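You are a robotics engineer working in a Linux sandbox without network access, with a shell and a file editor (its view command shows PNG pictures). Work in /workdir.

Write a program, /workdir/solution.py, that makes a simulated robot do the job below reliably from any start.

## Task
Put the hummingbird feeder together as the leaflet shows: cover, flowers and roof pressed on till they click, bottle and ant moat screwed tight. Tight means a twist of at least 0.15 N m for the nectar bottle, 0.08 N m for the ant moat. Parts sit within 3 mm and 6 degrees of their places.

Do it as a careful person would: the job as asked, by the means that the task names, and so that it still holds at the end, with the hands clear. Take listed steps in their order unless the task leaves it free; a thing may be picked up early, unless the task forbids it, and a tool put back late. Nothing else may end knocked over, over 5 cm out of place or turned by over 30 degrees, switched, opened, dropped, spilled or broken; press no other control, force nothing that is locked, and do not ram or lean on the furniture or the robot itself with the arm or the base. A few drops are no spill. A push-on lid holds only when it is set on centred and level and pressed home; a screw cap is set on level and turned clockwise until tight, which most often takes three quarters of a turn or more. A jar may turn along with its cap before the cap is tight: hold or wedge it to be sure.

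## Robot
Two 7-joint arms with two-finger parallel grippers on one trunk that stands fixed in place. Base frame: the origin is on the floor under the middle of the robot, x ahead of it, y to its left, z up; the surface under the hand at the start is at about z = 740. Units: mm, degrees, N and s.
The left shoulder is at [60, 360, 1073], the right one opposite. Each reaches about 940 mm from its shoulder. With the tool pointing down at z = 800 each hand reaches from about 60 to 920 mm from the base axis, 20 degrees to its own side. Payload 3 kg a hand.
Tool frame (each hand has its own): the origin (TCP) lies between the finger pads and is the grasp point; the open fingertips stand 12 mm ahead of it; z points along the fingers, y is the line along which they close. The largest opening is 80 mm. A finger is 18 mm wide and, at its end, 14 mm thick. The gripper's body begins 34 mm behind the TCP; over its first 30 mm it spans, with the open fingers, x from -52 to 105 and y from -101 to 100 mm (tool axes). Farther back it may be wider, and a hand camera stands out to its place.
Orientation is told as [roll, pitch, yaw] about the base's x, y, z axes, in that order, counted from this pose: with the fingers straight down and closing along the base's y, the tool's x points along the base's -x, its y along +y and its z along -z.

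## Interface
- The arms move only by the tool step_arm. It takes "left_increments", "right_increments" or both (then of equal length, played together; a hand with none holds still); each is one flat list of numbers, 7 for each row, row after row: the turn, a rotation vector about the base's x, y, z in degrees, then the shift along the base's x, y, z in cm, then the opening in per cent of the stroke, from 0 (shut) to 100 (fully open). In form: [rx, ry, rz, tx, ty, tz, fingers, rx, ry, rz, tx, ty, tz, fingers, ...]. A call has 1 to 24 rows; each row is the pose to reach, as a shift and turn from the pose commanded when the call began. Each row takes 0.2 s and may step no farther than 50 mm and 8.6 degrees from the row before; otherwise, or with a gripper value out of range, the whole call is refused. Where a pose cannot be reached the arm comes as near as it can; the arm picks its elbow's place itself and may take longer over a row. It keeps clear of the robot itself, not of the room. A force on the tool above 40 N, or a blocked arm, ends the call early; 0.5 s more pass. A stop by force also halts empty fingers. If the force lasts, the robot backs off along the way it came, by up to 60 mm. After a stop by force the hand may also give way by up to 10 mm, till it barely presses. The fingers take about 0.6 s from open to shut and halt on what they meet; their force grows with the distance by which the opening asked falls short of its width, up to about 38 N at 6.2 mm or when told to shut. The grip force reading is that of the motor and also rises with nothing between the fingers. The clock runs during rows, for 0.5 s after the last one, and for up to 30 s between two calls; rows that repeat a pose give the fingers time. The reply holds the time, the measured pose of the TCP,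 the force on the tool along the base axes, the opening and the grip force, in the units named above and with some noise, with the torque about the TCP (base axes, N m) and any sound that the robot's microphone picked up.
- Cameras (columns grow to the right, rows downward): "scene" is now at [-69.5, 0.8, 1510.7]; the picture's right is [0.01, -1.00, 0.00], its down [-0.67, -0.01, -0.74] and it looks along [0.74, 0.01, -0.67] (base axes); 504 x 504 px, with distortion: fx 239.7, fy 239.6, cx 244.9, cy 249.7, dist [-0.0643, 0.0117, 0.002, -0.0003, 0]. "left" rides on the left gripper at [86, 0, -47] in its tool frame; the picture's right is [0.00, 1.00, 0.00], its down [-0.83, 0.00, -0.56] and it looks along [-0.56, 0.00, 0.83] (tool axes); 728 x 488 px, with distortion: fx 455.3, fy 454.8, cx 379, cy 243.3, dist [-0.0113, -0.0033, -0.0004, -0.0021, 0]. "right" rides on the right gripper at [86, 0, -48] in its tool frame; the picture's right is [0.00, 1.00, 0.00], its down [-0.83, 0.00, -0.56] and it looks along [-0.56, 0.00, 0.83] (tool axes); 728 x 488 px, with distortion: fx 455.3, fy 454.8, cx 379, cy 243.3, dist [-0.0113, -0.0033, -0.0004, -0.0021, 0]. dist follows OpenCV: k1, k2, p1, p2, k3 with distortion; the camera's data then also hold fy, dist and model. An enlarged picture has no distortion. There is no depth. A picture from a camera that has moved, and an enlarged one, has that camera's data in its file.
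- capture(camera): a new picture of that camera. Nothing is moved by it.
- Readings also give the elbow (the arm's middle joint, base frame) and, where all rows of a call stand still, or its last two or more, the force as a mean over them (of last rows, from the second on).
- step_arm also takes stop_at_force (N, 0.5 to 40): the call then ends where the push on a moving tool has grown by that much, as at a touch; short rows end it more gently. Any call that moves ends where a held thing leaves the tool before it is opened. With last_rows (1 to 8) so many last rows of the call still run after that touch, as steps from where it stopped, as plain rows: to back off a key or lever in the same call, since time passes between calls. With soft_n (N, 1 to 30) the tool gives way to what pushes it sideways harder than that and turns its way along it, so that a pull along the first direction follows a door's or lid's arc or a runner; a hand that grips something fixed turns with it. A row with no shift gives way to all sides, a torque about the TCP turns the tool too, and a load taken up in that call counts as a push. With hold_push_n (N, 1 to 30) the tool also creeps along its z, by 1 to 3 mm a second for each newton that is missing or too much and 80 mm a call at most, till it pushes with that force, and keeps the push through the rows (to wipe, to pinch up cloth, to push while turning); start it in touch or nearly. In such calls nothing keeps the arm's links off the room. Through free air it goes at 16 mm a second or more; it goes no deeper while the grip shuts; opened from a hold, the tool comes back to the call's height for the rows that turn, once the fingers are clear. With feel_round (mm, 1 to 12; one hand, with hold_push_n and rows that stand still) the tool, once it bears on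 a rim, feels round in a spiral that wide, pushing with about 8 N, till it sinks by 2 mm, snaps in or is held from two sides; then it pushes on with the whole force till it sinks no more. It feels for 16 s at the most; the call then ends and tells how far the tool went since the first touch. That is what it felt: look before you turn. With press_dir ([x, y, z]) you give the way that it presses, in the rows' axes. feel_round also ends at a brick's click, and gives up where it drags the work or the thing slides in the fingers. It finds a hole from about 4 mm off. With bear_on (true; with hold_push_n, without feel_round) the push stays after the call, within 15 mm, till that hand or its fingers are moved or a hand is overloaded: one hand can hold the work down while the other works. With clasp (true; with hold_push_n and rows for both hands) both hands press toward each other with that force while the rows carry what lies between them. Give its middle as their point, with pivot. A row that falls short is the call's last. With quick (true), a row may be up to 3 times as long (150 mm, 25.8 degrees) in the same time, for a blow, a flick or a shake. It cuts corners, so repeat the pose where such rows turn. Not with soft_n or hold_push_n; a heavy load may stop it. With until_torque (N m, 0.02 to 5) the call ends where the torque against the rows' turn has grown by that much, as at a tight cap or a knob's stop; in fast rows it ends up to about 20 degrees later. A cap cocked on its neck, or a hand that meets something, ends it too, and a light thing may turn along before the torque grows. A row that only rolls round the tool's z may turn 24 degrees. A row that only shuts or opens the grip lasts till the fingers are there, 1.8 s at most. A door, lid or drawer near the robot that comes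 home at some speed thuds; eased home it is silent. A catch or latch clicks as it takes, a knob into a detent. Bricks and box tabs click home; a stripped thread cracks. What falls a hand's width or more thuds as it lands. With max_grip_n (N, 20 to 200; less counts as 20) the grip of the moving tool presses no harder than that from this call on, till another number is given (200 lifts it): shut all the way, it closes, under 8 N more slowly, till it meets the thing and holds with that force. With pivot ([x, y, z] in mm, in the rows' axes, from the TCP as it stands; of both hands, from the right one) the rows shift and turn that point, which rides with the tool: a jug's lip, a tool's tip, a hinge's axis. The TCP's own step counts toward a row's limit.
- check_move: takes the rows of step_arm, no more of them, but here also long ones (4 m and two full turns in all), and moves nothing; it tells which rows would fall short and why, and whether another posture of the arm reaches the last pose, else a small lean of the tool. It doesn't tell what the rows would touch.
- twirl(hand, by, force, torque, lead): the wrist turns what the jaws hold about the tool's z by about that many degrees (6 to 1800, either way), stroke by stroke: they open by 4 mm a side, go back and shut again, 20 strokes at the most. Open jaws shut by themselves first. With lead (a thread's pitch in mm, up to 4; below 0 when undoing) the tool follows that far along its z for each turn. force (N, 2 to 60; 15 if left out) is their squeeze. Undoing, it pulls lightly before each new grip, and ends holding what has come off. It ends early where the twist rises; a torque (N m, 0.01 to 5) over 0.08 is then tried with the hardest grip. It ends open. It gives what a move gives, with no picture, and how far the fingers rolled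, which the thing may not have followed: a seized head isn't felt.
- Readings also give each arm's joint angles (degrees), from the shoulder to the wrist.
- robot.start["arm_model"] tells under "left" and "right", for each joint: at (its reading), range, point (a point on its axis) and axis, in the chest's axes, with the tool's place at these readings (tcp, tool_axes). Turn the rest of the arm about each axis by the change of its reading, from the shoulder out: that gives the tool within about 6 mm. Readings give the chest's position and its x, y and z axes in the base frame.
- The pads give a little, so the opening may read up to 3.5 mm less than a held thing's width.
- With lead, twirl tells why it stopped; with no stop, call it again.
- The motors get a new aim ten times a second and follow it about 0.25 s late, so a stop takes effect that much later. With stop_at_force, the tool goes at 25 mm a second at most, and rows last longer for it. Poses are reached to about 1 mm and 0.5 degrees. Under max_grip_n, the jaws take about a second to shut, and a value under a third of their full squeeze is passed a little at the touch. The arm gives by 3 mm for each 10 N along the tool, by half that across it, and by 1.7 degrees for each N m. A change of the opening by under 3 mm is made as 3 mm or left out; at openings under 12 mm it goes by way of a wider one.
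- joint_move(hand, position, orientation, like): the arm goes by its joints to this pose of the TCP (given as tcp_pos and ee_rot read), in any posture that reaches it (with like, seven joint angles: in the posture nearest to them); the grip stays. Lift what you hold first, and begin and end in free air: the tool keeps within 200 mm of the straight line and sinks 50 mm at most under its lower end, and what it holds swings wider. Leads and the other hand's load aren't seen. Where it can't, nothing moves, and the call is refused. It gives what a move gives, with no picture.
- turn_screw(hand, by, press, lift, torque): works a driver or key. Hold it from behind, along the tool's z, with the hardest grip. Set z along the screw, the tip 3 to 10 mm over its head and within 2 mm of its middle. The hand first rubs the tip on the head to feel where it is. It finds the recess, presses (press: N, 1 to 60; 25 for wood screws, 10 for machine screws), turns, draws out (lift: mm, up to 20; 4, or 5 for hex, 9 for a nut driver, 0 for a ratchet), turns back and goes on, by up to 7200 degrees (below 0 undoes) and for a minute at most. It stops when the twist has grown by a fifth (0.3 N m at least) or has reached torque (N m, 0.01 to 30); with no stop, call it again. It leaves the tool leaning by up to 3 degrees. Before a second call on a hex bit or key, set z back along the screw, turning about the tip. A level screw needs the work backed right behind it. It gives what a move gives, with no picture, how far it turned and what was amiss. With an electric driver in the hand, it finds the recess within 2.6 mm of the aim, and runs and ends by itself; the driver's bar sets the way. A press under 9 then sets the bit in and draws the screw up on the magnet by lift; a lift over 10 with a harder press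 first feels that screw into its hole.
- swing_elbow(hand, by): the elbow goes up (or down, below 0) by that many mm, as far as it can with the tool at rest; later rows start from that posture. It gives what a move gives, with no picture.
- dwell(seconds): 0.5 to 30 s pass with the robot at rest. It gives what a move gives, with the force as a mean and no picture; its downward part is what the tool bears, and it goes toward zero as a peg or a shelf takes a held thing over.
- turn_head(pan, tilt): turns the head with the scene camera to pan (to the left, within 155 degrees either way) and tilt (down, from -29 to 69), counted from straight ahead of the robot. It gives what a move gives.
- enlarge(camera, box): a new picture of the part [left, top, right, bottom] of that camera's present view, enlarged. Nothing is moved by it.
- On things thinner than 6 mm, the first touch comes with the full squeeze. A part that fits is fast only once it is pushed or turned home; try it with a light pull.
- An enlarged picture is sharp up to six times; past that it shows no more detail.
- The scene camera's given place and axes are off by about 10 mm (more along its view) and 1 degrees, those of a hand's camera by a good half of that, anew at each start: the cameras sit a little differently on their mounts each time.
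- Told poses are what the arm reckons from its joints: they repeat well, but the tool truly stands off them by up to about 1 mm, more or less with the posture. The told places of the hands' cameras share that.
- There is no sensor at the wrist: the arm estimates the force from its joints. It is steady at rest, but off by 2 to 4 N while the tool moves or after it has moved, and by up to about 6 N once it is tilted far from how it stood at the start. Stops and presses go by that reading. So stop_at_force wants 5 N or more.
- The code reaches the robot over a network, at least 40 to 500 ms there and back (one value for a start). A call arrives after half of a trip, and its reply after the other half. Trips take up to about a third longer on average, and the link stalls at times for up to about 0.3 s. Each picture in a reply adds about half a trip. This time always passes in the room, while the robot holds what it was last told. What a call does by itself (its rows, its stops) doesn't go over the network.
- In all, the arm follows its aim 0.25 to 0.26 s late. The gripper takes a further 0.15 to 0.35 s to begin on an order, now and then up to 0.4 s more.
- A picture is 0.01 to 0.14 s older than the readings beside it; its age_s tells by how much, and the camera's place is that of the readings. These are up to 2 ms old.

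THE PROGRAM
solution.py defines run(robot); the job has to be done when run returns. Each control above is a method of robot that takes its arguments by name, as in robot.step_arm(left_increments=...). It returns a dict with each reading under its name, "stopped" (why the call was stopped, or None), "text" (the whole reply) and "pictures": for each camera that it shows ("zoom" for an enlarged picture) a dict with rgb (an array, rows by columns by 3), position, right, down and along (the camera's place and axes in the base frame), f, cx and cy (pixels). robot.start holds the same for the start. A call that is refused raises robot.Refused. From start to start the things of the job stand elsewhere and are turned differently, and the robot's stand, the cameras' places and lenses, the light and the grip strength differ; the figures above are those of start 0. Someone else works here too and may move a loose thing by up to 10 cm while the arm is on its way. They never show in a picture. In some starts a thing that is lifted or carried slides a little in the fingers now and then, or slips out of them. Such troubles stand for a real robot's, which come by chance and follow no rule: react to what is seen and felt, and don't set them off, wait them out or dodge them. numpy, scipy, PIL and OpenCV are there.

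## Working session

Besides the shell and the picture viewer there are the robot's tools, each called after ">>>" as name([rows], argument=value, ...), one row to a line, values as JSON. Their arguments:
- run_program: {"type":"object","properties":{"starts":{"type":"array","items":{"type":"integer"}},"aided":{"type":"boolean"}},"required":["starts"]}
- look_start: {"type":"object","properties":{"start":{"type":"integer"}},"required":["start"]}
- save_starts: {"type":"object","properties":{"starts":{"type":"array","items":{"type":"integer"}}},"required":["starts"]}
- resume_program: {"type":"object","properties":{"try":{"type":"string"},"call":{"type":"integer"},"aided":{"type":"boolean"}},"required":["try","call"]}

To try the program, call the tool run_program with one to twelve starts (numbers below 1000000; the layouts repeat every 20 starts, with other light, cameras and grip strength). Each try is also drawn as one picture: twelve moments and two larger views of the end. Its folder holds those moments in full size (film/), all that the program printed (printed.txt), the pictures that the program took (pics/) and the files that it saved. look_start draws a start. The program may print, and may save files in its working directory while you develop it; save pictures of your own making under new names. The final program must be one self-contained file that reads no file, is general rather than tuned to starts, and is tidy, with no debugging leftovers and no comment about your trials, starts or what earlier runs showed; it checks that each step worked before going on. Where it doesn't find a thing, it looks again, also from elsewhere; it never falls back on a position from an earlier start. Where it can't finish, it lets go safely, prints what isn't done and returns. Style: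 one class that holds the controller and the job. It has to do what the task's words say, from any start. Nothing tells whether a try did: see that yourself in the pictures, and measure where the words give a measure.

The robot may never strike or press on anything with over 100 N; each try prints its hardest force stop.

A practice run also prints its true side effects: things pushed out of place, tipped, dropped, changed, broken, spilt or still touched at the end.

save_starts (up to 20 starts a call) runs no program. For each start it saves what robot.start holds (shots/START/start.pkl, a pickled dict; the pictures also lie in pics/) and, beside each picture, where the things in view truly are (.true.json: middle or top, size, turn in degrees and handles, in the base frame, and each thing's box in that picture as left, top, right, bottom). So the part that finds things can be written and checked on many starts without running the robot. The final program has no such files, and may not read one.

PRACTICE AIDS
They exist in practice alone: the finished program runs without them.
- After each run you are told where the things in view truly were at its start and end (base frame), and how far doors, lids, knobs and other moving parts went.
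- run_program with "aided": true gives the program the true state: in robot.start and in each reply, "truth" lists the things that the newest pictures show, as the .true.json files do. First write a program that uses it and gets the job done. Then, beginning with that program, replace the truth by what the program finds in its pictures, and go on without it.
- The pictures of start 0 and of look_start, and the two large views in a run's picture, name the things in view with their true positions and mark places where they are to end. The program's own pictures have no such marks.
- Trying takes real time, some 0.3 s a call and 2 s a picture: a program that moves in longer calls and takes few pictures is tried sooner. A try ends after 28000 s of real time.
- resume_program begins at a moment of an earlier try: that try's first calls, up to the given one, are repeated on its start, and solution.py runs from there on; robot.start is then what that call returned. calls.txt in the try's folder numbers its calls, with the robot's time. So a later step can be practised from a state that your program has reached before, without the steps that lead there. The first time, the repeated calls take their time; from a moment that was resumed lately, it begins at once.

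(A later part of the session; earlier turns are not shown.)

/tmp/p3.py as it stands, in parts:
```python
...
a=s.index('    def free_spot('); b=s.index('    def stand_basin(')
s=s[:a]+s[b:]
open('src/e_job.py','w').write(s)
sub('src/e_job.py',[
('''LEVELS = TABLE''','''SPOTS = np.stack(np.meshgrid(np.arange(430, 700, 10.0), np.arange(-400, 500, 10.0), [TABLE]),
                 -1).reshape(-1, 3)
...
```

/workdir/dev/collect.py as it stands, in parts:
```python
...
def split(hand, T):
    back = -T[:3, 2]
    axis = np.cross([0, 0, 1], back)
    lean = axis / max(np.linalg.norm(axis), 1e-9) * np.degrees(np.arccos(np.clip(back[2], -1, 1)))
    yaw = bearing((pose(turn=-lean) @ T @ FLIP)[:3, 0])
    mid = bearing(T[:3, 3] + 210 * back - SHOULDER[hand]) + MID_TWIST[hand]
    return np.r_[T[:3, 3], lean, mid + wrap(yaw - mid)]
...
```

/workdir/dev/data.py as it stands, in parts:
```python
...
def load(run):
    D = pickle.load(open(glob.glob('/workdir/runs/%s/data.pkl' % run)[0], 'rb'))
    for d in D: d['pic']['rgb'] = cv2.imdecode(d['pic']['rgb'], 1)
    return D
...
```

>>> run_program(starts=[162,163,164,165,166,167,169,170,171,172,173,174])

```text
start 162: the program ran to its end; ended at 1022 s after 477 calls; force stops 0; side effects: none; picture: runs/058_start162/film.png
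truly, at the start (base frame, mm): feeder basin middle [631.0, 241.0, 757.0], turned 157.0 degrees; perch ring middle [596.0, 596.0, 757.0], turned -89.0 degrees; neck washer middle [527.0, 451.0, 754.0], turned -89.0 degrees; feeder cover middle [652.0, 1.0, 762.0], turned -88.0 degrees; feeder flower middle [524.0, 34.0, 759.0], turned -88.0 degrees; feeder flower middle [469.0, 22.0, 752.0], turned -111.0 degrees; feeder flower middle [463.0, -157.0, 751.0], turned 23.0 degrees; feeder flower middle [473.0, -82.0, 752.0], turned 126.0 degrees; feeder flower middle [530.0, -190.0, 759.0], turned 4.0 degrees; nectar bottle middle [670.0, -109.0, 808.0], turned -88.0 degrees; copper roof middle [652.0, 452.0, 769.0], turned -89.0 degrees; ant moat middle [612.0, -180.0, 775.0], turned -88.0 degrees; flower tray middle [609.0, -75.0, 751.0], turned -88.0 degrees; perch tray middle [596.0, 551.0, 748.0], turned -89.0 degrees; feeder leaflet middle [917.0, 231.0, 873.0], turned -97.0 degrees
truly, at the end (base frame, mm): feeder basin middle [413.0, 202.0, 757.0], turned 25.0 degrees; perch ring middle [414.0, 202.0, 756.0], turned -97.0 degrees; neck washer middle [412.0, 203.0, 784.0], turned -148.0 degrees; feeder cover middle [413.0, 202.0, 786.0], turned -111.0 degrees; feeder flower middle [388.0, 171.0, 788.0], turned -117.0 degrees; feeder flower middle [415.0, 242.0, 788.0], turned -62.0 degrees; feeder flower middle [435.0, 169.0, 788.0], turned -39.0 degrees; feeder flower middle [376.0, 217.0, 788.0], turned 103.0 degrees; nectar bottle middle [413.0, 202.0, 851.0], turned -170.0 degrees; copper roof middle [413.0, 202.0, 928.0], turned -47.0 degrees; ant moat middle [413.0, 202.0, 970.0], turned 50.0 degrees; perch tray middle [596.0, 551.0, 748.0], turned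 -89.0 degrees; yellow t-shirt middle [560.0, 852.0, 762.0], its own corners (two of the hem, then the upper outer ends) [[583.0, 801.0, 743.0], [554.0, 856.0, 742.0], [622.0, 884.0, 741.0], [445.0, 808.0, 741.0]], the middle of its top edge [525.0, 897.0, 742.0], 22% lying open
Mishap: the arm was stopped on its way.
The feeder is assembled.

start 163: the program ran to its end; ended at 1007 s after 523 calls; force stops 0; side effects: none; picture: runs/058_start163/film.png
truly, at the start (base frame, mm): feeder basin middle [746.0, 196.0, 757.0], turned -112.0 degrees; perch ring middle [734.0, 524.0, 757.0], turned -94.0 degrees; neck washer middle [654.0, 384.0, 754.0], turned -94.0 degrees; feeder cover middle [763.0, -51.0, 762.0], turned -93.0 degrees; feeder flower middle [638.0, -7.0, 759.0], turned -93.0 degrees; feeder flower middle [454.0, -99.0, 752.0], turned 138.0 degrees; feeder flower middle [659.0, -166.0, 755.0], turned -16.0 degrees; feeder flower middle [603.0, -179.0, 756.0], turned -129.0 degrees; feeder flower middle [627.0, -231.0, 759.0], turned -1.0 degrees; nectar bottle middle [772.0, -161.0, 808.0], turned -93.0 degrees; copper roof middle [779.0, 375.0, 769.0], turned -94.0 degrees; ant moat middle [709.0, -228.0, 775.0], turned -93.0 degrees; flower tray middle [714.0, -123.0, 751.0], turned -93.0 degrees; perch tray middle [731.0, 479.0, 748.0], turned -94.0 degrees
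truly, at the end (base frame, mm): feeder basin middle [469.0, 75.0, 757.0], turned 138.0 degrees; perch ring middle [470.0, 75.0, 756.0], turned -113.0 degrees; neck washer middle [469.0, 75.0, 785.0], turned -134.0 degrees; feeder cover middle [469.0, 75.0, 786.0], turned -21.0 degrees; feeder flower middle [429.0, 77.0, 788.0], turned 13.0 degrees; feeder flower middle [503.0, 96.0, 788.0], turned 133.0 degrees; feeder flower middle [500.0, 49.0, 788.0], turned 96.0 degrees; feeder flower middle [455.0, 37.0, 788.0], turned 153.0 degrees; feeder flower middle [459.0, 113.0, 788.0], turned 61.0 degrees; nectar bottle middle [469.0, 75.0, 851.0], turned -143.0 degrees; copper roof middle [469.0, 75.0, 928.0], turned 173.0 degrees; ant moat middle [469.0, 75.0, 970.0], turned -101.0 degrees; yellow t-shirt middle [660.0, 802.0, 762.0], its own corners (two of the hem, then the upper outer ends) [[683.0, 751.0, 743.0], [654.0, 806.0, 742.0], [722.0, 834.0, 741.0], [545.0, 758.0, 741.0]], the middle of its top edge [625.0, 847.0, 742.0], 22% lying open
The feeder is assembled.

start 164: the program ran to its end; ended at 1018 s after 508 calls; force stops 0; side effects: none; picture: runs/058_start164/film.png
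truly, at the start (base frame, mm): feeder basin middle [765.0, 192.0, 757.0], turned 100.0 degrees; perch ring middle [740.0, 530.0, 757.0], turned -91.0 degrees; neck washer middle [668.0, 386.0, 754.0], turned -91.0 degrees; feeder cover middle [764.0, -51.0, 762.0], turned -89.0 degrees; feeder flower middle [636.0, -16.0, 759.0], turned -89.0 degrees; feeder flower middle [528.0, -60.0, 752.0], turned -70.0 degrees; feeder flower middle [606.0, -123.0, 756.0], turned -156.0 degrees; feeder flower middle [652.0, -155.0, 755.0], turned 5.0 degrees; feeder flower middle [641.0, -240.0, 759.0], turned 3.0 degrees; nectar bottle middle [781.0, -161.0, 808.0], turned -89.0 degrees; copper roof middle [793.0, 384.0, 769.0], turned -91.0 degrees; ant moat middle [722.0, -232.0, 775.0], turned -89.0 degrees; flower tray middle [720.0, -127.0, 751.0], turned -89.0 degrees
truly, at the end (base frame, mm): feeder basin middle [474.0, 90.0, 757.0], turned -28.0 degrees; perch ring middle [475.0, 91.0, 756.0], turned -113.0 degrees; neck washer middle [474.0, 90.0, 784.0], turned -176.0 degrees; feeder cover middle [474.0, 90.0, 786.0], turned -29.0 degrees; feeder flower middle [511.0, 107.0, 788.0], turned -145.0 degrees; feeder flower middle [469.0, 130.0, 788.0], turned -38.0 degrees; feeder flower middle [435.0, 97.0, 788.0], turned -131.0 degrees; feeder flower middle [502.0, 61.0, 788.0], turned 31.0 degrees; feeder flower middle [455.0, 55.0, 788.0], turned -32.0 degrees; nectar bottle middle [474.0, 90.0, 851.0], turned -134.0 degrees; copper roof middle [474.0, 90.0, 928.0], turned 4.0 degrees; ant moat middle [474.0, 90.0, 970.0], turned 88.0 degrees; yellow t-shirt middle [660.0, 802.0, 762.0], its own corners (two of the hem, then the upper outer ends) [[683.0,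 751.0, 743.0], [654.0, 806.0, 742.0], [722.0, 834.0, 741.0], [545.0, 758.0, 741.0]], the middle of its top edge [625.0, 847.0, 742.0], 22% lying open
Mishap: the arm was stopped on its way.
Mishap: the arm was stopped on its way.
The feeder is assembled.

start 165: the program ran to its end; ended at 1044 s after 517 calls; force stops 1, the hardest at 40 N; side effects: none; picture: runs/058_start165/film.png
truly, at the start (base frame, mm): feeder basin middle [703.0, 182.0, 757.0], turned 5.0 degrees; perch ring middle [629.0, 538.0, 757.0], turned -93.0 degrees; neck washer middle [551.0, 397.0, 754.0], turned -93.0 degrees; feeder cover middle [655.0, -55.0, 762.0], turned -90.0 degrees; feeder flower middle [528.0, -18.0, 759.0], turned -90.0 degrees; feeder flower middle [394.0, -113.0, 752.0], turned -41.0 degrees; feeder flower middle [557.0, -67.0, 756.0], turned 165.0 degrees; feeder flower middle [377.0, -201.0, 752.0], turned -33.0 degrees; feeder flower middle [528.0, -242.0, 759.0], turned 2.0 degrees; nectar bottle middle [670.0, -165.0, 808.0], turned -90.0 degrees; copper roof middle [676.0, 390.0, 769.0], turned -93.0 degrees; ant moat middle [610.0, -235.0, 775.0], turned -90.0 degrees; flower tray middle [610.0, -130.0, 751.0], turned -90.0 degrees; perch tray middle [627.0, 493.0, 748.0], turned -93.0 degrees; feeder leaflet middle [921.0, 278.0, 873.0], turned -98.0 degrees
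truly, at the end (base frame, mm): feeder basin middle [472.0, 158.0, 757.0], turned 78.0 degrees; perch ring middle [471.0, 157.0, 756.0], turned 83.0 degrees; neck washer middle [472.0, 158.0, 784.0], turned 147.0 degrees; feeder cover middle [472.0, 158.0, 786.0], turned 115.0 degrees; feeder flower middle [453.0, 123.0, 788.0], turned 74.0 degrees; feeder flower middle [433.0, 166.0, 788.0], turned -167.0 degrees; feeder flower middle [509.0, 175.0, 788.0], turned 150.0 degrees; feeder flower middle [499.0, 129.0, 788.0], turned -132.0 degrees; feeder flower middle [467.0, 198.0, 788.0], turned -137.0 degrees; nectar bottle middle [472.0, 158.0, 851.0], turned 46.0 degrees; copper roof middle [472.0, 158.0, 928.0], turned 4.0 degrees; ant moat middle [472.0, 158.0, 970.0], turned 85.0 degrees; yellow t-shirt middle [560.0, 802.0, 762.0], its own corners (two of the hem, then the upper outer ends) [[583.0, 751.0, 743.0], [554.0, 806.0, 742.0], [622.0, 834.0, 741.0], [445.0, 758.0, 741.0]], the middle of its top edge [525.0, 847.0, 742.0], 22% lying open; perch tray middle [627.0, 493.0, 748.0], turned -93.0 degrees
Mishap: the push was stopped.
The feeder is assembled.

start 166: the program ran to its end; ended at 939 s after 494 calls; force stops 0; side effects: none; picture: runs/058_start166/film.png
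truly, at the start (base frame, mm): feeder basin middle [631.0, 134.0, 757.0], turned -166.0 degrees; perch ring middle [581.0, 474.0, 757.0], turned -75.0 degrees; neck washer middle [551.0, 315.0, 754.0], turned -75.0 degrees; feeder cover middle [655.0, -105.0, 762.0], turned -90.0 degrees; feeder flower middle [528.0, -68.0, 759.0], turned -90.0 degrees; feeder flower middle [406.0, -125.0, 752.0], turned -14.0 degrees; feeder flower middle [436.0, -203.0, 752.0], turned 42.0 degrees; feeder flower middle [560.0, -200.0, 756.0], turned 107.0 degrees; feeder flower middle [528.0, -292.0, 759.0], turned 2.0 degrees; nectar bottle middle [670.0, -215.0, 808.0], turned -90.0 degrees; copper roof middle [672.0, 348.0, 769.0], turned -75.0 degrees; ant moat middle [610.0, -285.0, 775.0], turned -90.0 degrees; feeder leaflet middle [904.0, 138.0, 873.0], turned -91.0 degrees; flower tray middle [610.0, -180.0, 751.0], turned -90.0 degrees; perch tray middle [593.0, 430.0, 748.0], turned -75.0 degrees
truly, at the end (base frame, mm): feeder basin middle [464.0, 96.0, 757.0], turned 56.0 degrees; perch ring middle [464.0, 95.0, 756.0], turned -140.0 degrees; feeder cover middle [464.0, 96.0, 786.0], turned -108.0 degrees; feeder flower middle [464.0, 136.0, 788.0], turned -67.0 degrees; feeder flower middle [502.0, 108.0, 788.0], turned -43.0 degrees; feeder flower middle [426.0, 108.0, 788.0], turned -41.0 degrees; feeder flower middle [488.0, 63.0, 788.0], turned -127.0 degrees; feeder flower middle [440.0, 63.0, 788.0], turned 28.0 degrees; nectar bottle middle [464.0, 96.0, 851.0], turned -138.0 degrees; copper roof middle [464.0, 96.0, 928.0], turned 34.0 degrees; ant moat middle [464.0, 96.0, 970.0], turned 85.0 degrees; yellow t-shirt middle [560.0, 752.0, 762.0],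 its own corners (two of the hem, then the upper outer ends) [[583.0, 701.0, 743.0], [554.0, 756.0, 742.0], [622.0, 784.0, 741.0], [445.0, 708.0, 741.0]], the middle of its top edge [525.0, 797.0, 742.0], 22% lying open; perch tray middle [593.0, 430.0, 748.0], turned -75.0 degrees
The feeder is assembled.

start 167: the program ran to its end; ended at 1008 s after 520 calls; force stops 0; side effects: none; picture: runs/058_start167/film.png
truly, at the start (base frame, mm): feeder basin middle [598.0, 163.0, 757.0], turned -19.0 degrees; perch ring middle [620.0, 493.0, 757.0], turned -83.0 degrees; neck washer middle [567.0, 341.0, 754.0], turned -83.0 degrees; feeder cover middle [655.0, -55.0, 762.0], turned -90.0 degrees; feeder flower middle [528.0, -18.0, 759.0], turned -90.0 degrees; feeder flower middle [457.0, -52.0, 751.0], turned -123.0 degrees; feeder flower middle [554.0, -142.0, 756.0], turned 33.0 degrees; feeder flower middle [335.0, -84.0, 752.0], turned 143.0 degrees; feeder flower middle [528.0, -242.0, 759.0], turned 2.0 degrees; nectar bottle middle [670.0, -165.0, 808.0], turned -90.0 degrees; copper roof middle [691.0, 355.0, 769.0], turned -83.0 degrees; ant moat middle [610.0, -235.0, 775.0], turned -90.0 degrees; flower tray middle [610.0, -130.0, 751.0], turned -90.0 degrees; perch tray middle [625.0, 448.0, 748.0], turned -83.0 degrees
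truly, at the end (base frame, mm): feeder basin middle [445.0, 161.0, 757.0], turned -120.0 degrees; perch ring middle [446.0, 160.0, 756.0], turned -114.0 degrees; neck washer middle [444.0, 161.0, 785.0], turned -138.0 degrees; feeder cover middle [445.0, 161.0, 786.0], turned -89.0 degrees; feeder flower middle [476.0, 185.0, 788.0], turned -113.0 degrees; feeder flower middle [433.0, 123.0, 788.0], turned 175.0 degrees; feeder flower middle [405.0, 160.0, 788.0], turned -78.0 degrees; feeder flower middle [478.0, 138.0, 788.0], turned 166.0 degrees; feeder flower middle [431.0, 199.0, 788.0], turned 54.0 degrees; nectar bottle middle [445.0, 161.0, 851.0], turned -134.0 degrees; copper roof middle [445.0, 161.0, 928.0], turned 34.0 degrees; ant moat middle [445.0, 161.0, 970.0], turned 95.0 degrees; yellow t-shirt middle [560.0, 802.0, 762.0], its own corners (two of the hem, then the upper outer ends) [[583.0, 751.0, 743.0], [554.0, 806.0, 742.0], [622.0, 834.0, 741.0], [445.0, 758.0, 741.0]], the middle of its top edge [525.0, 847.0, 742.0], 22% lying open; perch tray middle [625.0, 448.0, 748.0], turned -83.0 degrees
Mishap: the arm was stopped on its way.
The feeder is assembled.

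start 169: the program ran to its end; ended at 914 s after 443 calls; force stops 14, the hardest at 89 N; side effects: feeder bottle is still touched; picture: runs/058_start169/film.png
truly, at the start (base frame, mm): feeder basin middle [614.0, 151.0, 757.0], turned 37.0 degrees; perch ring middle [672.0, 540.0, 757.0], turned -87.0 degrees; neck washer middle [611.0, 391.0, 754.0], turned -87.0 degrees; feeder cover middle [739.0, -57.0, 762.0], turned -91.0 degrees; feeder flower middle [613.0, -18.0, 759.0], turned -91.0 degrees; feeder flower middle [432.0, -184.0, 752.0], turned 15.0 degrees; feeder flower middle [594.0, -179.0, 756.0], turned 177.0 degrees; feeder flower middle [455.0, -36.0, 752.0], turned -58.0 degrees; feeder flower middle [610.0, -242.0, 759.0], turned 1.0 degrees; nectar bottle middle [753.0, -167.0, 808.0], turned -91.0 degrees; copper roof middle [735.0, 398.0, 769.0], turned -87.0 degrees; ant moat middle [692.0, -236.0, 775.0], turned -91.0 degrees; flower tray middle [693.0, -131.0, 751.0], turned -91.0 degrees; perch tray middle [675.0, 495.0, 748.0], turned -87.0 degrees
truly, at the end (base frame, mm): feeder basin middle [429.0, -55.0, 757.0], turned 46.0 degrees; perch ring middle [428.0, -56.0, 756.0], turned 8.0 degrees; neck washer middle [427.0, -60.0, 788.0], turned -4.0 degrees; feeder cover middle [428.0, -60.0, 790.0], turned 87.0 degrees; feeder flower middle [442.0, -23.0, 789.0], turned 51.0 degrees; feeder flower middle [397.0, -35.0, 790.0], turned 118.0 degrees; feeder flower middle [468.0, -62.0, 792.0], turned -156.0 degrees; feeder flower middle [438.0, -99.0, 795.0], turned 142.0 degrees; feeder flower middle [394.0, -82.0, 795.0], turned 170.0 degrees; nectar bottle middle [429.0, -54.0, 863.0], turned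 -61.0 degrees; copper roof middle [735.0, 398.0, 769.0], turned -87.0 degrees; flower tray middle [693.0, -131.0, 751.0], turned -91.0 degrees; yellow t-shirt middle [610.0, 802.0, 762.0], its own corners (two of the hem, then the upper outer ends) [[633.0, 751.0, 743.0], [604.0, 806.0, 742.0], [672.0, 834.0, 741.0], [495.0, 758.0, 741.0]], the middle of its top edge [575.0, 847.0, 742.0], 22% lying open; perch tray middle [675.0, 495.0, 748.0], turned -87.0 degrees
Mishap: the bottle is not where it was seen.
Mishap: the feeder is not to be seen.
Mishap: the feeder is not to be seen.
Mishap: the feeder is not to be seen.
Mishap: the feeder is not to be seen.
Mishap: the feeder is not to be seen.
Mishap: the feeder is not to be seen.
Mishap: the feeder is not to be seen.
Mishap: the feeder is not to be seen.
Mishap: the feeder is not to be seen.
Mishap: the feeder is not to be seen.
Mishap: the feeder is not to be seen.
Mishap: the feeder is not to be seen.
Mishap: the feeder is not to be seen.
Mishap: the arm was stopped on its way.
Mishap: the arm was stopped on its way.
Mishap: the arm was stopped on its way.
Mishap: the arm was stopped on its way.
Mishap: the arm was stopped on its way.
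Mishap: the arm was stopped on its way.
Mishap: the arm was stopped on its way.
Mishap: the arm was stopped on its way.
Mishap: the arm was stopped on its way.
Mishap: the arm was stopped on its way.
Mishap: the arm was stopped on its way.
Mishap: the arm was stopped on its way.
Mishap: the arm was stopped on its way.
Mishap: the arm was stopped on its way.
Not done: a part that had clicked in was heard to come loose again.
Not done: bottle, roof, moat.

start 170: the program ran to its end; ended at 1243 s after 516 calls; force stops 0; side effects: none; picture: runs/058_start170/film.png
truly, at the start (base frame, mm): feeder basin middle [605.0, 176.0, 757.0], turned -7.0 degrees; perch ring middle [681.0, 519.0, 757.0], turned -86.0 degrees; neck washer middle [622.0, 370.0, 754.0], turned -86.0 degrees; feeder cover middle [705.0, -55.0, 762.0], turned -90.0 degrees; feeder flower middle [578.0, -18.0, 759.0], turned -90.0 degrees; feeder flower middle [474.0, -106.0, 752.0], turned -36.0 degrees; feeder flower middle [511.0, -37.0, 751.0], turned -37.0 degrees; feeder flower middle [605.0, -116.0, 755.0], turned -43.0 degrees; feeder flower middle [578.0, -242.0, 759.0], turned 2.0 degrees; nectar bottle middle [720.0, -165.0, 808.0], turned -90.0 degrees; copper roof middle [747.0, 379.0, 769.0], turned -86.0 degrees; ant moat middle [660.0, -235.0, 775.0], turned -90.0 degrees; flower tray middle [660.0, -130.0, 751.0], turned -90.0 degrees; perch tray middle [684.0, 475.0, 748.0], turned -86.0 degrees; feeder leaflet middle [955.0, 206.0, 873.0], turned -96.0 degrees
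truly, at the end (base frame, mm): feeder basin middle [471.0, 142.0, 757.0], turned 61.0 degrees; perch ring middle [471.0, 143.0, 756.0], turned 74.0 degrees; neck washer middle [471.0, 142.0, 785.0], turned 55.0 degrees; feeder cover middle [471.0, 142.0, 786.0], turned 104.0 degrees; feeder flower middle [446.0, 111.0, 788.0], turned 65.0 degrees; feeder flower middle [434.0, 157.0, 788.0], turned -177.0 degrees; feeder flower middle [510.0, 152.0, 788.0], turned -128.0 degrees; feeder flower middle [474.0, 182.0, 788.0], turned -155.0 degrees; feeder flower middle [493.0, 108.0, 788.0], turned -113.0 degrees; nectar bottle middle [471.0, 142.0, 851.0], turned 58.0 degrees; copper roof middle [471.0, 142.0, 928.0], turned -153.0 degrees; ant moat middle [471.0, 142.0, 970.0], turned -88.0 degrees; yellow t-shirt middle [610.0, 802.0, 762.0], its own corners (two of the hem, then the upper outer ends) [[633.0, 751.0, 743.0], [604.0, 806.0, 742.0], [672.0, 834.0, 741.0], [495.0, 758.0, 741.0]], the middle of its top edge [575.0, 847.0, 742.0], 22% lying open
The feeder is assembled.

start 171: the program ran to its end; ended at 1002 s after 512 calls; force stops 0; side effects: none; picture: runs/058_start171/film.png
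truly, at the start (base frame, mm): feeder basin middle [816.0, 240.0, 757.0], turned 95.0 degrees; perch ring middle [742.0, 639.0, 757.0], turned -106.0 degrees; neck washer middle [634.0, 519.0, 754.0], turned -106.0 degrees; feeder cover middle [770.0, 42.0, 762.0], turned -96.0 degrees; feeder flower middle [648.0, 91.0, 759.0], turned -96.0 degrees; feeder flower middle [658.0, -15.0, 756.0], turned -19.0 degrees; feeder flower middle [571.0, -95.0, 751.0], turned 45.0 degrees; feeder flower middle [637.0, -77.0, 759.0], turned -27.0 degrees; feeder flower middle [626.0, -132.0, 759.0], turned -4.0 degrees; nectar bottle middle [775.0, -69.0, 808.0], turned -96.0 degrees; copper roof middle [754.0, 484.0, 769.0], turned -106.0 degrees; ant moat middle [708.0, -133.0, 775.0], turned -96.0 degrees; flower tray middle [718.0, -29.0, 751.0], turned -96.0 degrees
truly, at the end (base frame, mm): feeder basin middle [469.0, 75.0, 757.0], turned 147.0 degrees; perch ring middle [469.0, 76.0, 756.0], turned 51.0 degrees; neck washer middle [470.0, 74.0, 785.0], turned 18.0 degrees; feeder cover middle [469.0, 75.0, 786.0], turned 89.0 degrees; feeder flower middle [481.0, 37.0, 788.0], turned 131.0 degrees; feeder flower middle [436.0, 52.0, 788.0], turned 47.0 degrees; feeder flower middle [437.0, 99.0, 788.0], turned -142.0 degrees; feeder flower middle [482.0, 113.0, 788.0], turned 159.0 degrees; feeder flower middle [509.0, 74.0, 788.0], turned -55.0 degrees; nectar bottle middle [469.0, 75.0, 851.0], turned 14.0 degrees; copper roof middle [469.0, 75.0, 928.0], turned -18.0 degrees; ant moat middle [469.0, 75.0, 970.0], turned 59.0 degrees
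The feeder is assembled.

start 172: the program ran to its end; ended at 1091 s after 499 calls; force stops 0; side effects: none; picture: runs/058_start172/film.png
truly, at the start (base frame, mm): feeder basin middle [611.0, 276.0, 757.0], turned -59.0 degrees; perch ring middle [628.0, 642.0, 757.0], turned -95.0 degrees; neck washer middle [546.0, 503.0, 754.0], turned -95.0 degrees; feeder cover middle [655.0, 45.0, 762.0], turned -90.0 degrees; feeder flower middle [528.0, 82.0, 759.0], turned -90.0 degrees; feeder flower middle [474.0, -73.0, 752.0], turned 142.0 degrees; feeder flower middle [522.0, 4.0, 756.0], turned -129.0 degrees; feeder flower middle [534.0, -86.0, 759.0], turned -21.0 degrees; feeder flower middle [528.0, -142.0, 759.0], turned 2.0 degrees; nectar bottle middle [670.0, -65.0, 808.0], turned -90.0 degrees; copper roof middle [671.0, 493.0, 769.0], turned -95.0 degrees; ant moat middle [610.0, -135.0, 775.0], turned -90.0 degrees; flower tray middle [610.0, -30.0, 751.0], turned -90.0 degrees; perch tray middle [624.0, 597.0, 748.0], turned -95.0 degrees
truly, at the end (base frame, mm): feeder basin middle [421.0, 222.0, 757.0], turned 179.0 degrees; perch ring middle [420.0, 222.0, 756.0], turned -88.0 degrees; neck washer middle [420.0, 223.0, 784.0], turned -147.0 degrees; feeder cover middle [421.0, 222.0, 786.0], turned -124.0 degrees; feeder flower middle [461.0, 223.0, 788.0], turned -45.0 degrees; feeder flower middle [432.0, 261.0, 788.0], turned 154.0 degrees; feeder flower middle [434.0, 185.0, 788.0], turned -93.0 degrees; feeder flower middle [389.0, 198.0, 788.0], turned -91.0 degrees; feeder flower middle [388.0, 245.0, 788.0], turned 92.0 degrees; nectar bottle middle [421.0, 222.0, 851.0], turned -167.0 degrees; copper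 roof middle [421.0, 222.0, 928.0], turned -43.0 degrees; ant moat middle [421.0, 222.0, 970.0], turned 51.0 degrees; perch tray middle [624.0, 597.0, 748.0], turned -95.0 degrees
The feeder is assembled.

start 173: the program ran to its end; ended at 1225 s after 542 calls; force stops 0; side effects: none; picture: runs/058_start173/film.png
truly, at the start (base frame, mm): feeder basin middle [708.0, 57.0, 757.0], turned 123.0 degrees; perch ring middle [740.0, 399.0, 757.0], turned -92.0 degrees; neck washer middle [666.0, 256.0, 754.0], turned -92.0 degrees; feeder cover middle [755.0, -155.0, 762.0], turned -90.0 degrees; feeder flower middle [628.0, -118.0, 759.0], turned -90.0 degrees; feeder flower middle [634.0, -174.0, 759.0], turned -67.0 degrees; feeder flower middle [518.0, -222.0, 752.0], turned -72.0 degrees; feeder flower middle [508.0, -131.0, 752.0], turned -118.0 degrees; feeder flower middle [628.0, -342.0, 759.0], turned 2.0 degrees; nectar bottle middle [770.0, -265.0, 808.0], turned -90.0 degrees; copper roof middle [791.0, 252.0, 769.0], turned -92.0 degrees; ant moat middle [710.0, -335.0, 775.0], turned -90.0 degrees; perch tray middle [739.0, 354.0, 748.0], turned -92.0 degrees; flower tray middle [710.0, -230.0, 751.0], turned -90.0 degrees
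truly, at the end (base frame, mm): feeder basin middle [492.0, 54.0, 757.0], turned -3.0 degrees; perch ring middle [492.0, 53.0, 756.0], turned -119.0 degrees; neck washer middle [491.0, 55.0, 784.0], turned -148.0 degrees; feeder cover middle [492.0, 54.0, 786.0], turned 61.0 degrees; feeder flower middle [452.0, 50.0, 788.0], turned -162.0 degrees; feeder flower middle [475.0, 91.0, 788.0], turned -13.0 degrees; feeder flower middle [526.0, 35.0, 788.0], turned -40.0 degrees; feeder flower middle [521.0, 81.0, 788.0], turned -159.0 degrees; feeder flower middle [484.0, 15.0, 788.0], turned 25.0 degrees; nectar bottle middle [492.0, 54.0, 851.0], turned -142.0 degrees; copper roof middle [492.0, 54.0, 928.0], turned 14.0 degrees; ant moat middle [492.0, 54.0, 970.0], turned 75.0 degrees; yellow t-shirt middle [660.0, 702.0, 762.0], its own corners (two of the hem, then the upper outer ends) [[683.0, 651.0, 743.0], [654.0, 706.0, 742.0], [722.0, 734.0, 741.0], [545.0, 658.0, 741.0]], the middle of its top edge [625.0, 747.0, 742.0], 22% lying open
Mishap: the cover is not where it was seen.
Mishap: the roof is not where it was seen.
The feeder is assembled.

start 174: the program ran to its end; ended at 952 s after 477 calls; force stops 0; side effects: none; picture: runs/058_start174/film.png
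truly, at the start (base frame, mm): feeder basin middle [716.0, 257.0, 757.0], turned -72.0 degrees; perch ring middle [683.0, 622.0, 757.0], turned -97.0 degrees; neck washer middle [596.0, 486.0, 754.0], turned -97.0 degrees; feeder cover middle [732.0, 40.0, 762.0], turned -92.0 degrees; feeder flower middle [606.0, 82.0, 759.0], turned -92.0 degrees; feeder flower middle [570.0, -10.0, 756.0], turned 43.0 degrees; feeder flower middle [456.0, 19.0, 752.0], turned -75.0 degrees; feeder flower middle [580.0, -93.0, 756.0], turned 99.0 degrees; feeder flower middle [598.0, -142.0, 759.0], turned 0.0 degrees; nectar bottle middle [743.0, -71.0, 808.0], turned -92.0 degrees; copper roof middle [720.0, 471.0, 769.0], turned -97.0 degrees; ant moat middle [680.0, -138.0, 775.0], turned -92.0 degrees; flower tray middle [684.0, -33.0, 751.0], turned -92.0 degrees
truly, at the end (base frame, mm): feeder basin middle [453.0, 205.0, 757.0], turned 175.0 degrees; perch ring middle [453.0, 205.0, 756.0], turned -96.0 degrees; neck washer middle [453.0, 205.0, 784.0], turned -133.0 degrees; feeder cover middle [453.0, 205.0, 786.0], turned -90.0 degrees; feeder flower middle [441.0, 243.0, 788.0], turned -61.0 degrees; feeder flower middle [413.0, 205.0, 788.0], turned 128.0 degrees; feeder flower middle [485.0, 229.0, 788.0], turned -17.0 degrees; feeder flower middle [441.0, 167.0, 788.0], turned 28.0 degrees; feeder flower middle [485.0, 182.0, 788.0], turned 92.0 degrees; nectar bottle middle [453.0, 205.0, 851.0], turned -151.0 degrees; copper roof middle [453.0, 205.0, 928.0], turned 3.0 degrees; ant moat middle [453.0, 205.0, 970.0], turned 69.0 degrees; perch tray middle [677.0, 577.0, 748.0], turned -97.0 degrees
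Mishap: the arm was stopped on its way.
The feeder is assembled.
```

```bash
cd /workdir; ls runs/058_start169/ runs/058_start169/film; ls runs/058_start169/pics | tail -40; tail -90 runs/058_start169/calls.txt | tr '\n' ';'
```

```text
runs/058_start169/:
calls.txt
film
film.png
pics
printed.txt
solution.py

runs/058_start169/film:
00_0s.png
01_54s.png
02_94s.png
03_133s.png
04_173s.png
05_215s.png
06_306s.png
07_379s.png
08_468s.png
09_580s.png
10_800s.png
11_914s.png
401_zoom.json
401_zoom.png
403_zoom.json
403_zoom.png
405_zoom.json
405_zoom.png
409_zoom.json
409_zoom.png
411_zoom.json
411_zoom.png
413_zoom.json
413_zoom.png
415_zoom.json
415_zoom.png
418_zoom.json
418_zoom.png
420_zoom.json
420_zoom.png
422_zoom.json
422_zoom.png
424_zoom.json
424_zoom.png
428_zoom.json
428_zoom.png
430_zoom.json
430_zoom.png
432_zoom.json
432_zoom.png
434_zoom.json
434_zoom.png
439_zoom.json
439_zoom.png
442_zoom.json
442_zoom.png
444_zoom.json
444_zoom.png
446_zoom.json
446_zoom.png
449_zoom.json
449_zoom.png
354 740.7 s step_arm;355 740.9 s enlarge;356 745.2 s step_arm;357 745.5 s enlarge;358 748.5 s step_arm;359 748.7 s enlarge;360 753.2 s step_arm;361 753.4 s enlarge;362 759.4 s step_arm;363 760.9 s step_arm;364 761.1 s enlarge;365 765.5 s step_arm;366 765.6 s enlarge;367 768.7 s step_arm;368 768.9 s enlarge;369 773.4 s step_arm;370 773.6 s enlarge;371 779.6 s step_arm;372 781.1 s step_arm;373 781.3 s enlarge;374 785.6 s step_arm;375 785.9 s enlarge;376 788.9 s step_arm;377 789.1 s enlarge;378 793.6 s step_arm;379 793.8 s enlarge;380 799.9 s step_arm;381 801.4 s step_arm;382 801.6 s enlarge;383 805.9 s step_arm;384 806.1 s enlarge;385 809.0 s step_arm;386 809.3 s enlarge;387 812.0 s step_arm;388 812.2 s enlarge;389 814.6 s step_arm;390 816.3 s step_arm;391 818.1 s step_arm;392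 819.8 s step_arm;393 820.0 s enlarge;394 821.7 s step_arm;395 822.9 s step_arm;396 823.0 s enlarge;397 826.0 s step_arm;398 826.2 s enlarge;399 830.6 s step_arm;400 830.9 s enlarge;401 836.8 s step_arm;402 838.3 s step_arm;403 838.5 s enlarge;404 842.8 s step_arm;405 844.5 s step_arm;406 846.2 s step_arm;407 848.1 s step_arm;408 849.8 s step_arm;409 851.5 s step_arm;410 853.3 s step_arm;411 855.0 s step_arm;412 856.7 s step_arm;413 858.5 s step_arm;414 860.2 s step_arm;415 861.9 s step_arm;416 863.8 s step_arm;417 865.5 s step_arm;418 867.2 s step_arm;419 869.4 s step_arm;420 871.1 s step_arm;421 872.8 s step_arm;422 875.1 s step_arm;423 876.8 s step_arm;424 878.5 s step_arm;425 880.5 s step_arm;426 882.4 s step_arm;427 884.1 s step_arm;428 886.2 s step_arm;429 888.0 s step_arm;430 889.7 s step_arm;431 891.6 s step_arm;432 893.3 s step_arm;433 895.0 s step_arm;434 897.4 s step_arm;435 899.1 s step_arm;436 900.8 s step_arm;437 902.7 s step_arm;438 904.5 s step_arm;439 906.2 s step_arm;440 908.1 s step_arm;441 909.9 s step_arm;442 911.6 s step_arm;443 913.5 s step_arm;
```

View /workdir/runs/058_start169/film.png

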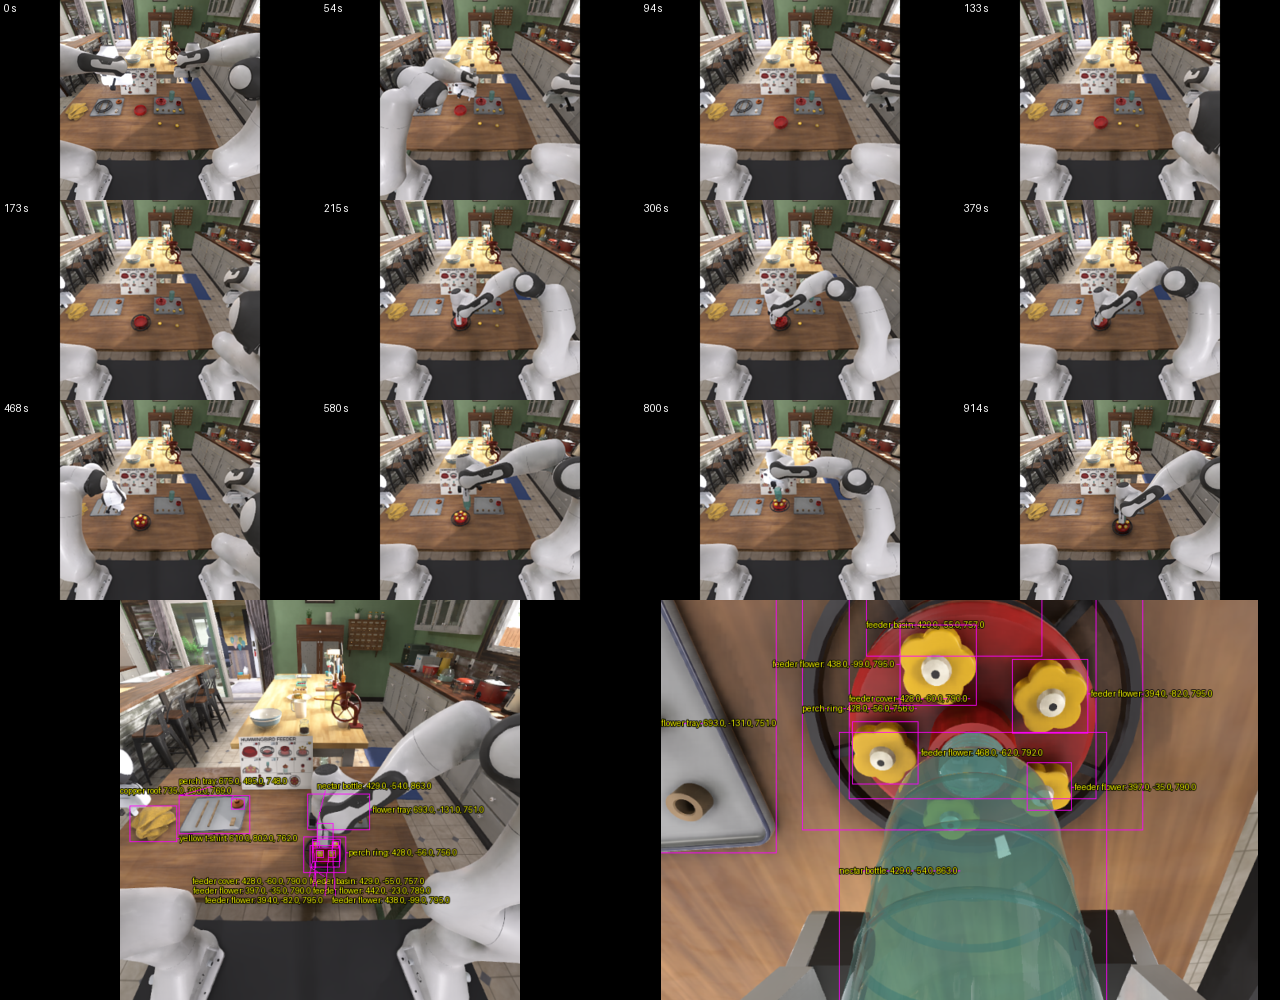

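```bash
cd /workdir && awk '$2>495 && $2<605' runs/058_start169/calls.txt | tr '\n' ';'; python3 - <<'E'
import glob,json,cv2,numpy as np
L=[l.split() for l in open('/workdir/runs/058_start169/calls.txt') if 'enlarge' in l]
F=sorted(glob.glob('/workdir/runs/058_start169/pics/*_zoom.png'))
print(len(L),len(F))
ims=[]
for l,f in zip(L,F):
    if 500<float(l[1])<590:
        im=cv2.imread(f); d=json.load(open(f[:-3]+'json'))
        print(l[0],l[1],f[-12:],d['position'])
        im=cv2.resize(im,(485,325)); cv2.putText(im,l[0]+' '+l[1],(5,22),0,.7,(255,255,255),2); ims.append(im)
ims=ims[-12:]; ims+=[0*ims[0]]*(-len(ims)%3)
cv2.imwrite('/workdir/pics/a.png',np.vstack([np.hstack(ims[k:k+3]) for k in range(0,len(ims),3)]))
E
```

```text
234 496.9 s step_arm;235 497.1 s enlarge;236 499.0 s step_arm;237 500.6 s step_arm;238 500.8 s enlarge;239 507.9 s step_arm;240 508.1 s enlarge;241 511.9 s step_arm;242 512.1 s enlarge;243 515.1 s step_arm;244 517.6 s step_arm;245 519.8 s step_arm;246 521.5 s step_arm;247 525.0 s step_arm;248 525.2 s enlarge;249 527.6 s step_arm;250 529.4 s step_arm;251 531.1 s step_arm;252 532.6 s step_arm;253 532.8 s enlarge;254 534.6 s step_arm;255 535.7 s step_arm;256 535.9 s enlarge;257 538.9 s step_arm;258 539.1 s enlarge;259 543.5 s step_arm;260 543.8 s enlarge;261 549.6 s step_arm;262 551.3 s step_arm;263 551.5 s enlarge;264 556.1 s step_arm;265 556.3 s enlarge;266 559.2 s step_arm;267 559.4 s enlarge;268 563.9 s step_arm;269 564.1 s enlarge;270 570.1 s step_arm;271 571.6 s step_arm;272 571.8 s enlarge;273 576.4 s step_arm;274 576.6 s enlarge;275 579.6 s step_arm;276 579.8 s enlarge;277 582.5 s step_arm;278 582.7 s enlarge;279 585.1 s step_arm;280 586.8 s step_arm;281 588.4 s step_arm;282 590.0 s step_arm;283 590.2 s enlarge;284 591.9 s step_arm;285 593.0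 s step_arm;286 593.3 s enlarge;287 596.2 s step_arm;288 596.4 s enlarge;289 600.9 s step_arm;290 601.1 s enlarge;122 122
238 500.8 275_zoom.png [659.1, -283.5, 1027.5]
240 508.1 277_zoom.png [702.8, -239.5, 1014.9]
242 512.1 279_zoom.png [703.2, -238.8, 939.3]
248 525.2 286_zoom.png [482.0, 45.0, 1014.7]
253 532.8 291_zoom.png [482.2, 43.3, 977.5]
256 535.9 294_zoom.png [481.0, 43.7, 1016.9]
258 539.1 296_zoom.png [486.7, -24.3, 1093.7]
260 543.8 298_zoom.png [319.5, 115.6, 1094.5]
263 551.5 302_zoom.png [626.5, 141.2, 1093.4]
265 556.3 304_zoom.png [480.9, 44.1, 1016.2]
267 559.4 306_zoom.png [487.1, -25.0, 1093.3]
269 564.1 308_zoom.png [319.5, 114.8, 1093.9]
272 571.8 311_zoom.png [625.7, 140.9, 1093.9]
274 576.6 313_zoom.png [481.2, 43.9, 1017.6]
276 579.8 316_zoom.png [488.2, -24.4, 1093.3]
278 582.7 318_zoom.png [523.1, 50.5, 1016.5]
```

View /workdir/pics/a.png

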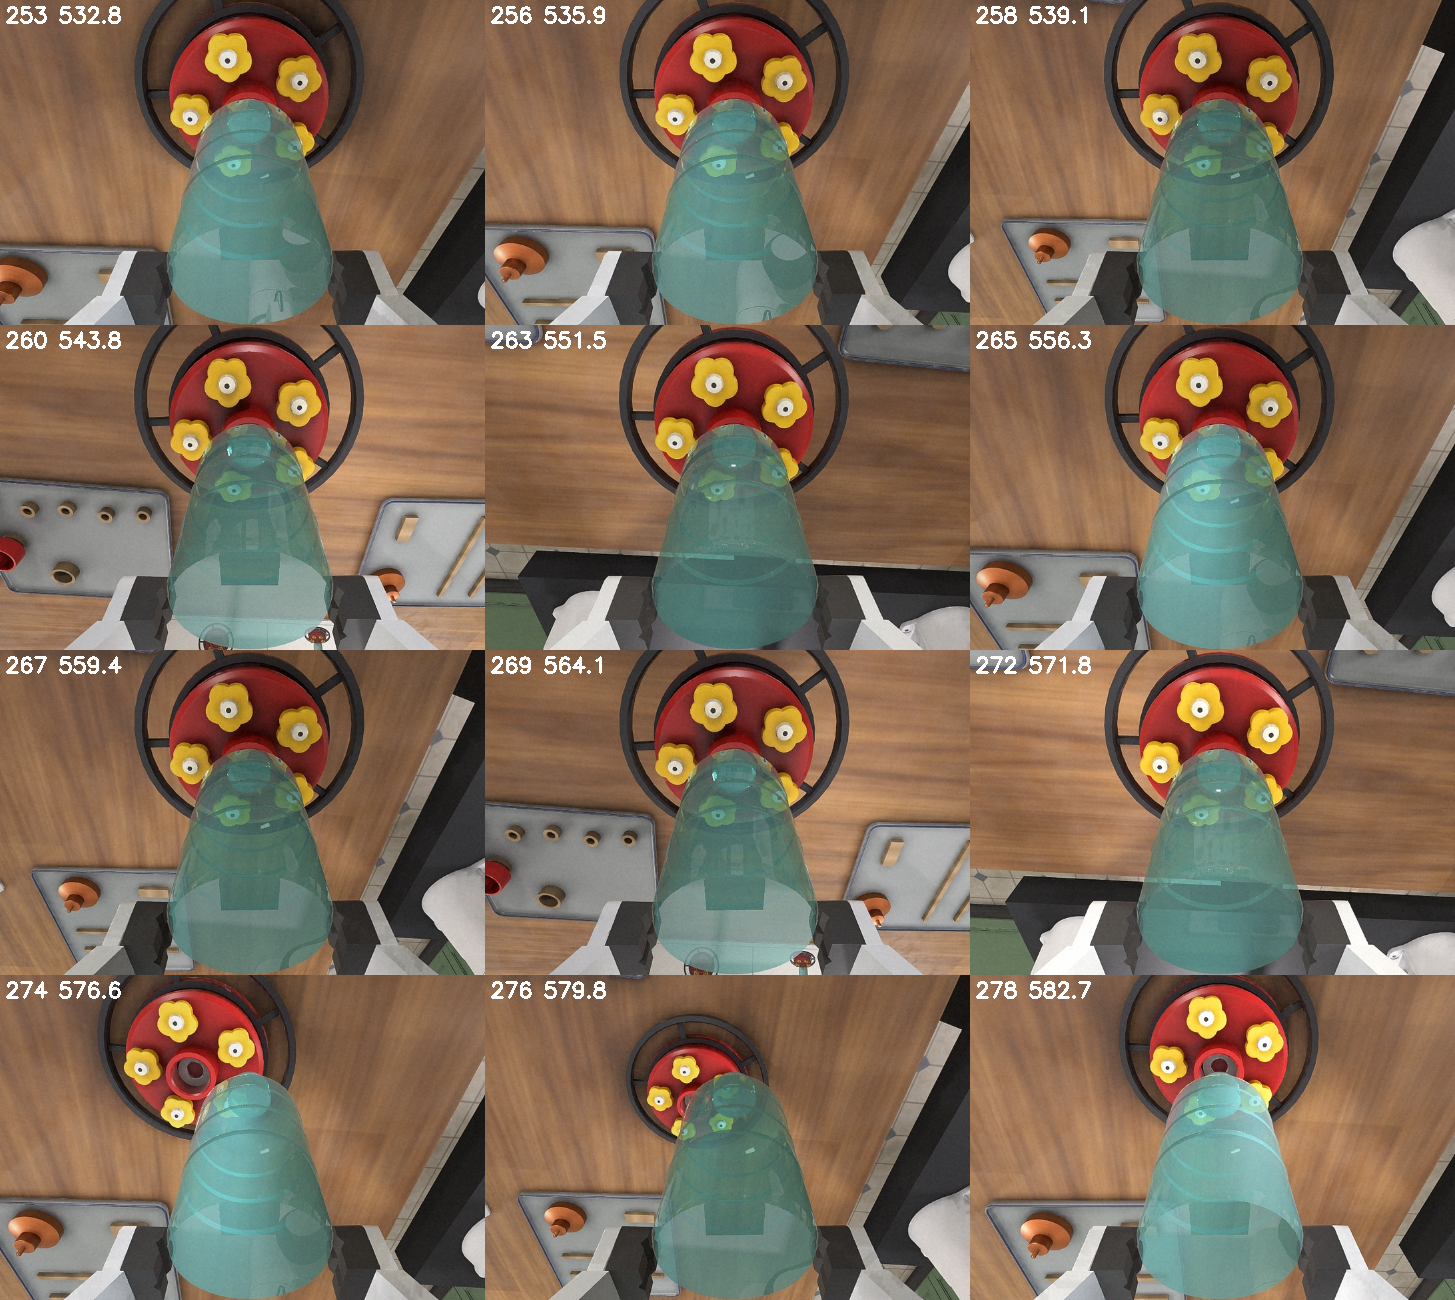

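```bash
cd /workdir && python3 - <<'E'
import glob,json,cv2,numpy as np
def pics(run):
    L=[l.split() for l in open('/workdir/runs/%s/calls.txt'%run) if 'enlarge' in l]
    F=sorted(glob.glob('/workdir/runs/%s/pics/*_zoom.png'%run)); return list(zip(L,F))
ims=[]
def add(l,f,tag):
    im=cv2.imread(f); d=json.load(open(f[:-3]+'json')); print(tag,l[0],d['position'],d['along'])
    im=cv2.resize(im,(485,325)); cv2.putText(im,tag+' '+l[0]+' z%.0f'%d['position'][2],(5,22),0,.7,(255,255,255),2); ims.append(im)
for l,f in pics('058_start169'):
    if l[0] in ('240','242','248','253','283'): add(l,f,'169')
for run in ('058_start170','058_start171','058_start172','058_start166'):
  for l,f in pics(run):
    im=cv2.imread(f); h=cv2.cvtColor(im[300:440,300:430],cv2.COLOR_BGR2HSV)
    if ((h[...,0]>55)&(h[...,0]<100)&(h[...,1]>40)).mean()>.8 and json.load(open(f[:-3]+'json'))['position'][2]>990: add(l,f,run[-3:]); break
ims+=[0*ims[0]]*(-len(ims)%3)
cv2.imwrite('/workdir/pics/a.png',np.vstack([np.hstack(ims[k:k+3]) for k in range(0,len(ims),3)]))
E
```

```text
169 240 [702.8, -239.5, 1014.9] [0.3342, 0.4606, -0.8223]
169 242 [703.2, -238.8, 939.3] [0.3337, 0.4532, -0.8265]
169 248 [482.0, 45.0, 1014.7] [-0.0685, 0.5549, -0.8291]
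169 253 [482.2, 43.3, 977.5] [-0.0577, 0.5567, -0.8288]
169 283 [522.3, 51.2, 977.7] [-0.0331, 0.5552, -0.8311]
170 243 [459.0, 53.5, 1012.7] [-0.0544, 0.5638, -0.8242]
171 239 [451.3, -14.4, 1013.4] [-0.0006, 0.5627, -0.8267]
172 241 [401.1, 307.4, 1013.5] [0.2227, -0.5157, -0.8273]
166 233 [450.9, 11.8, 1013.4] [-0.0539, 0.56, -0.8268]
```

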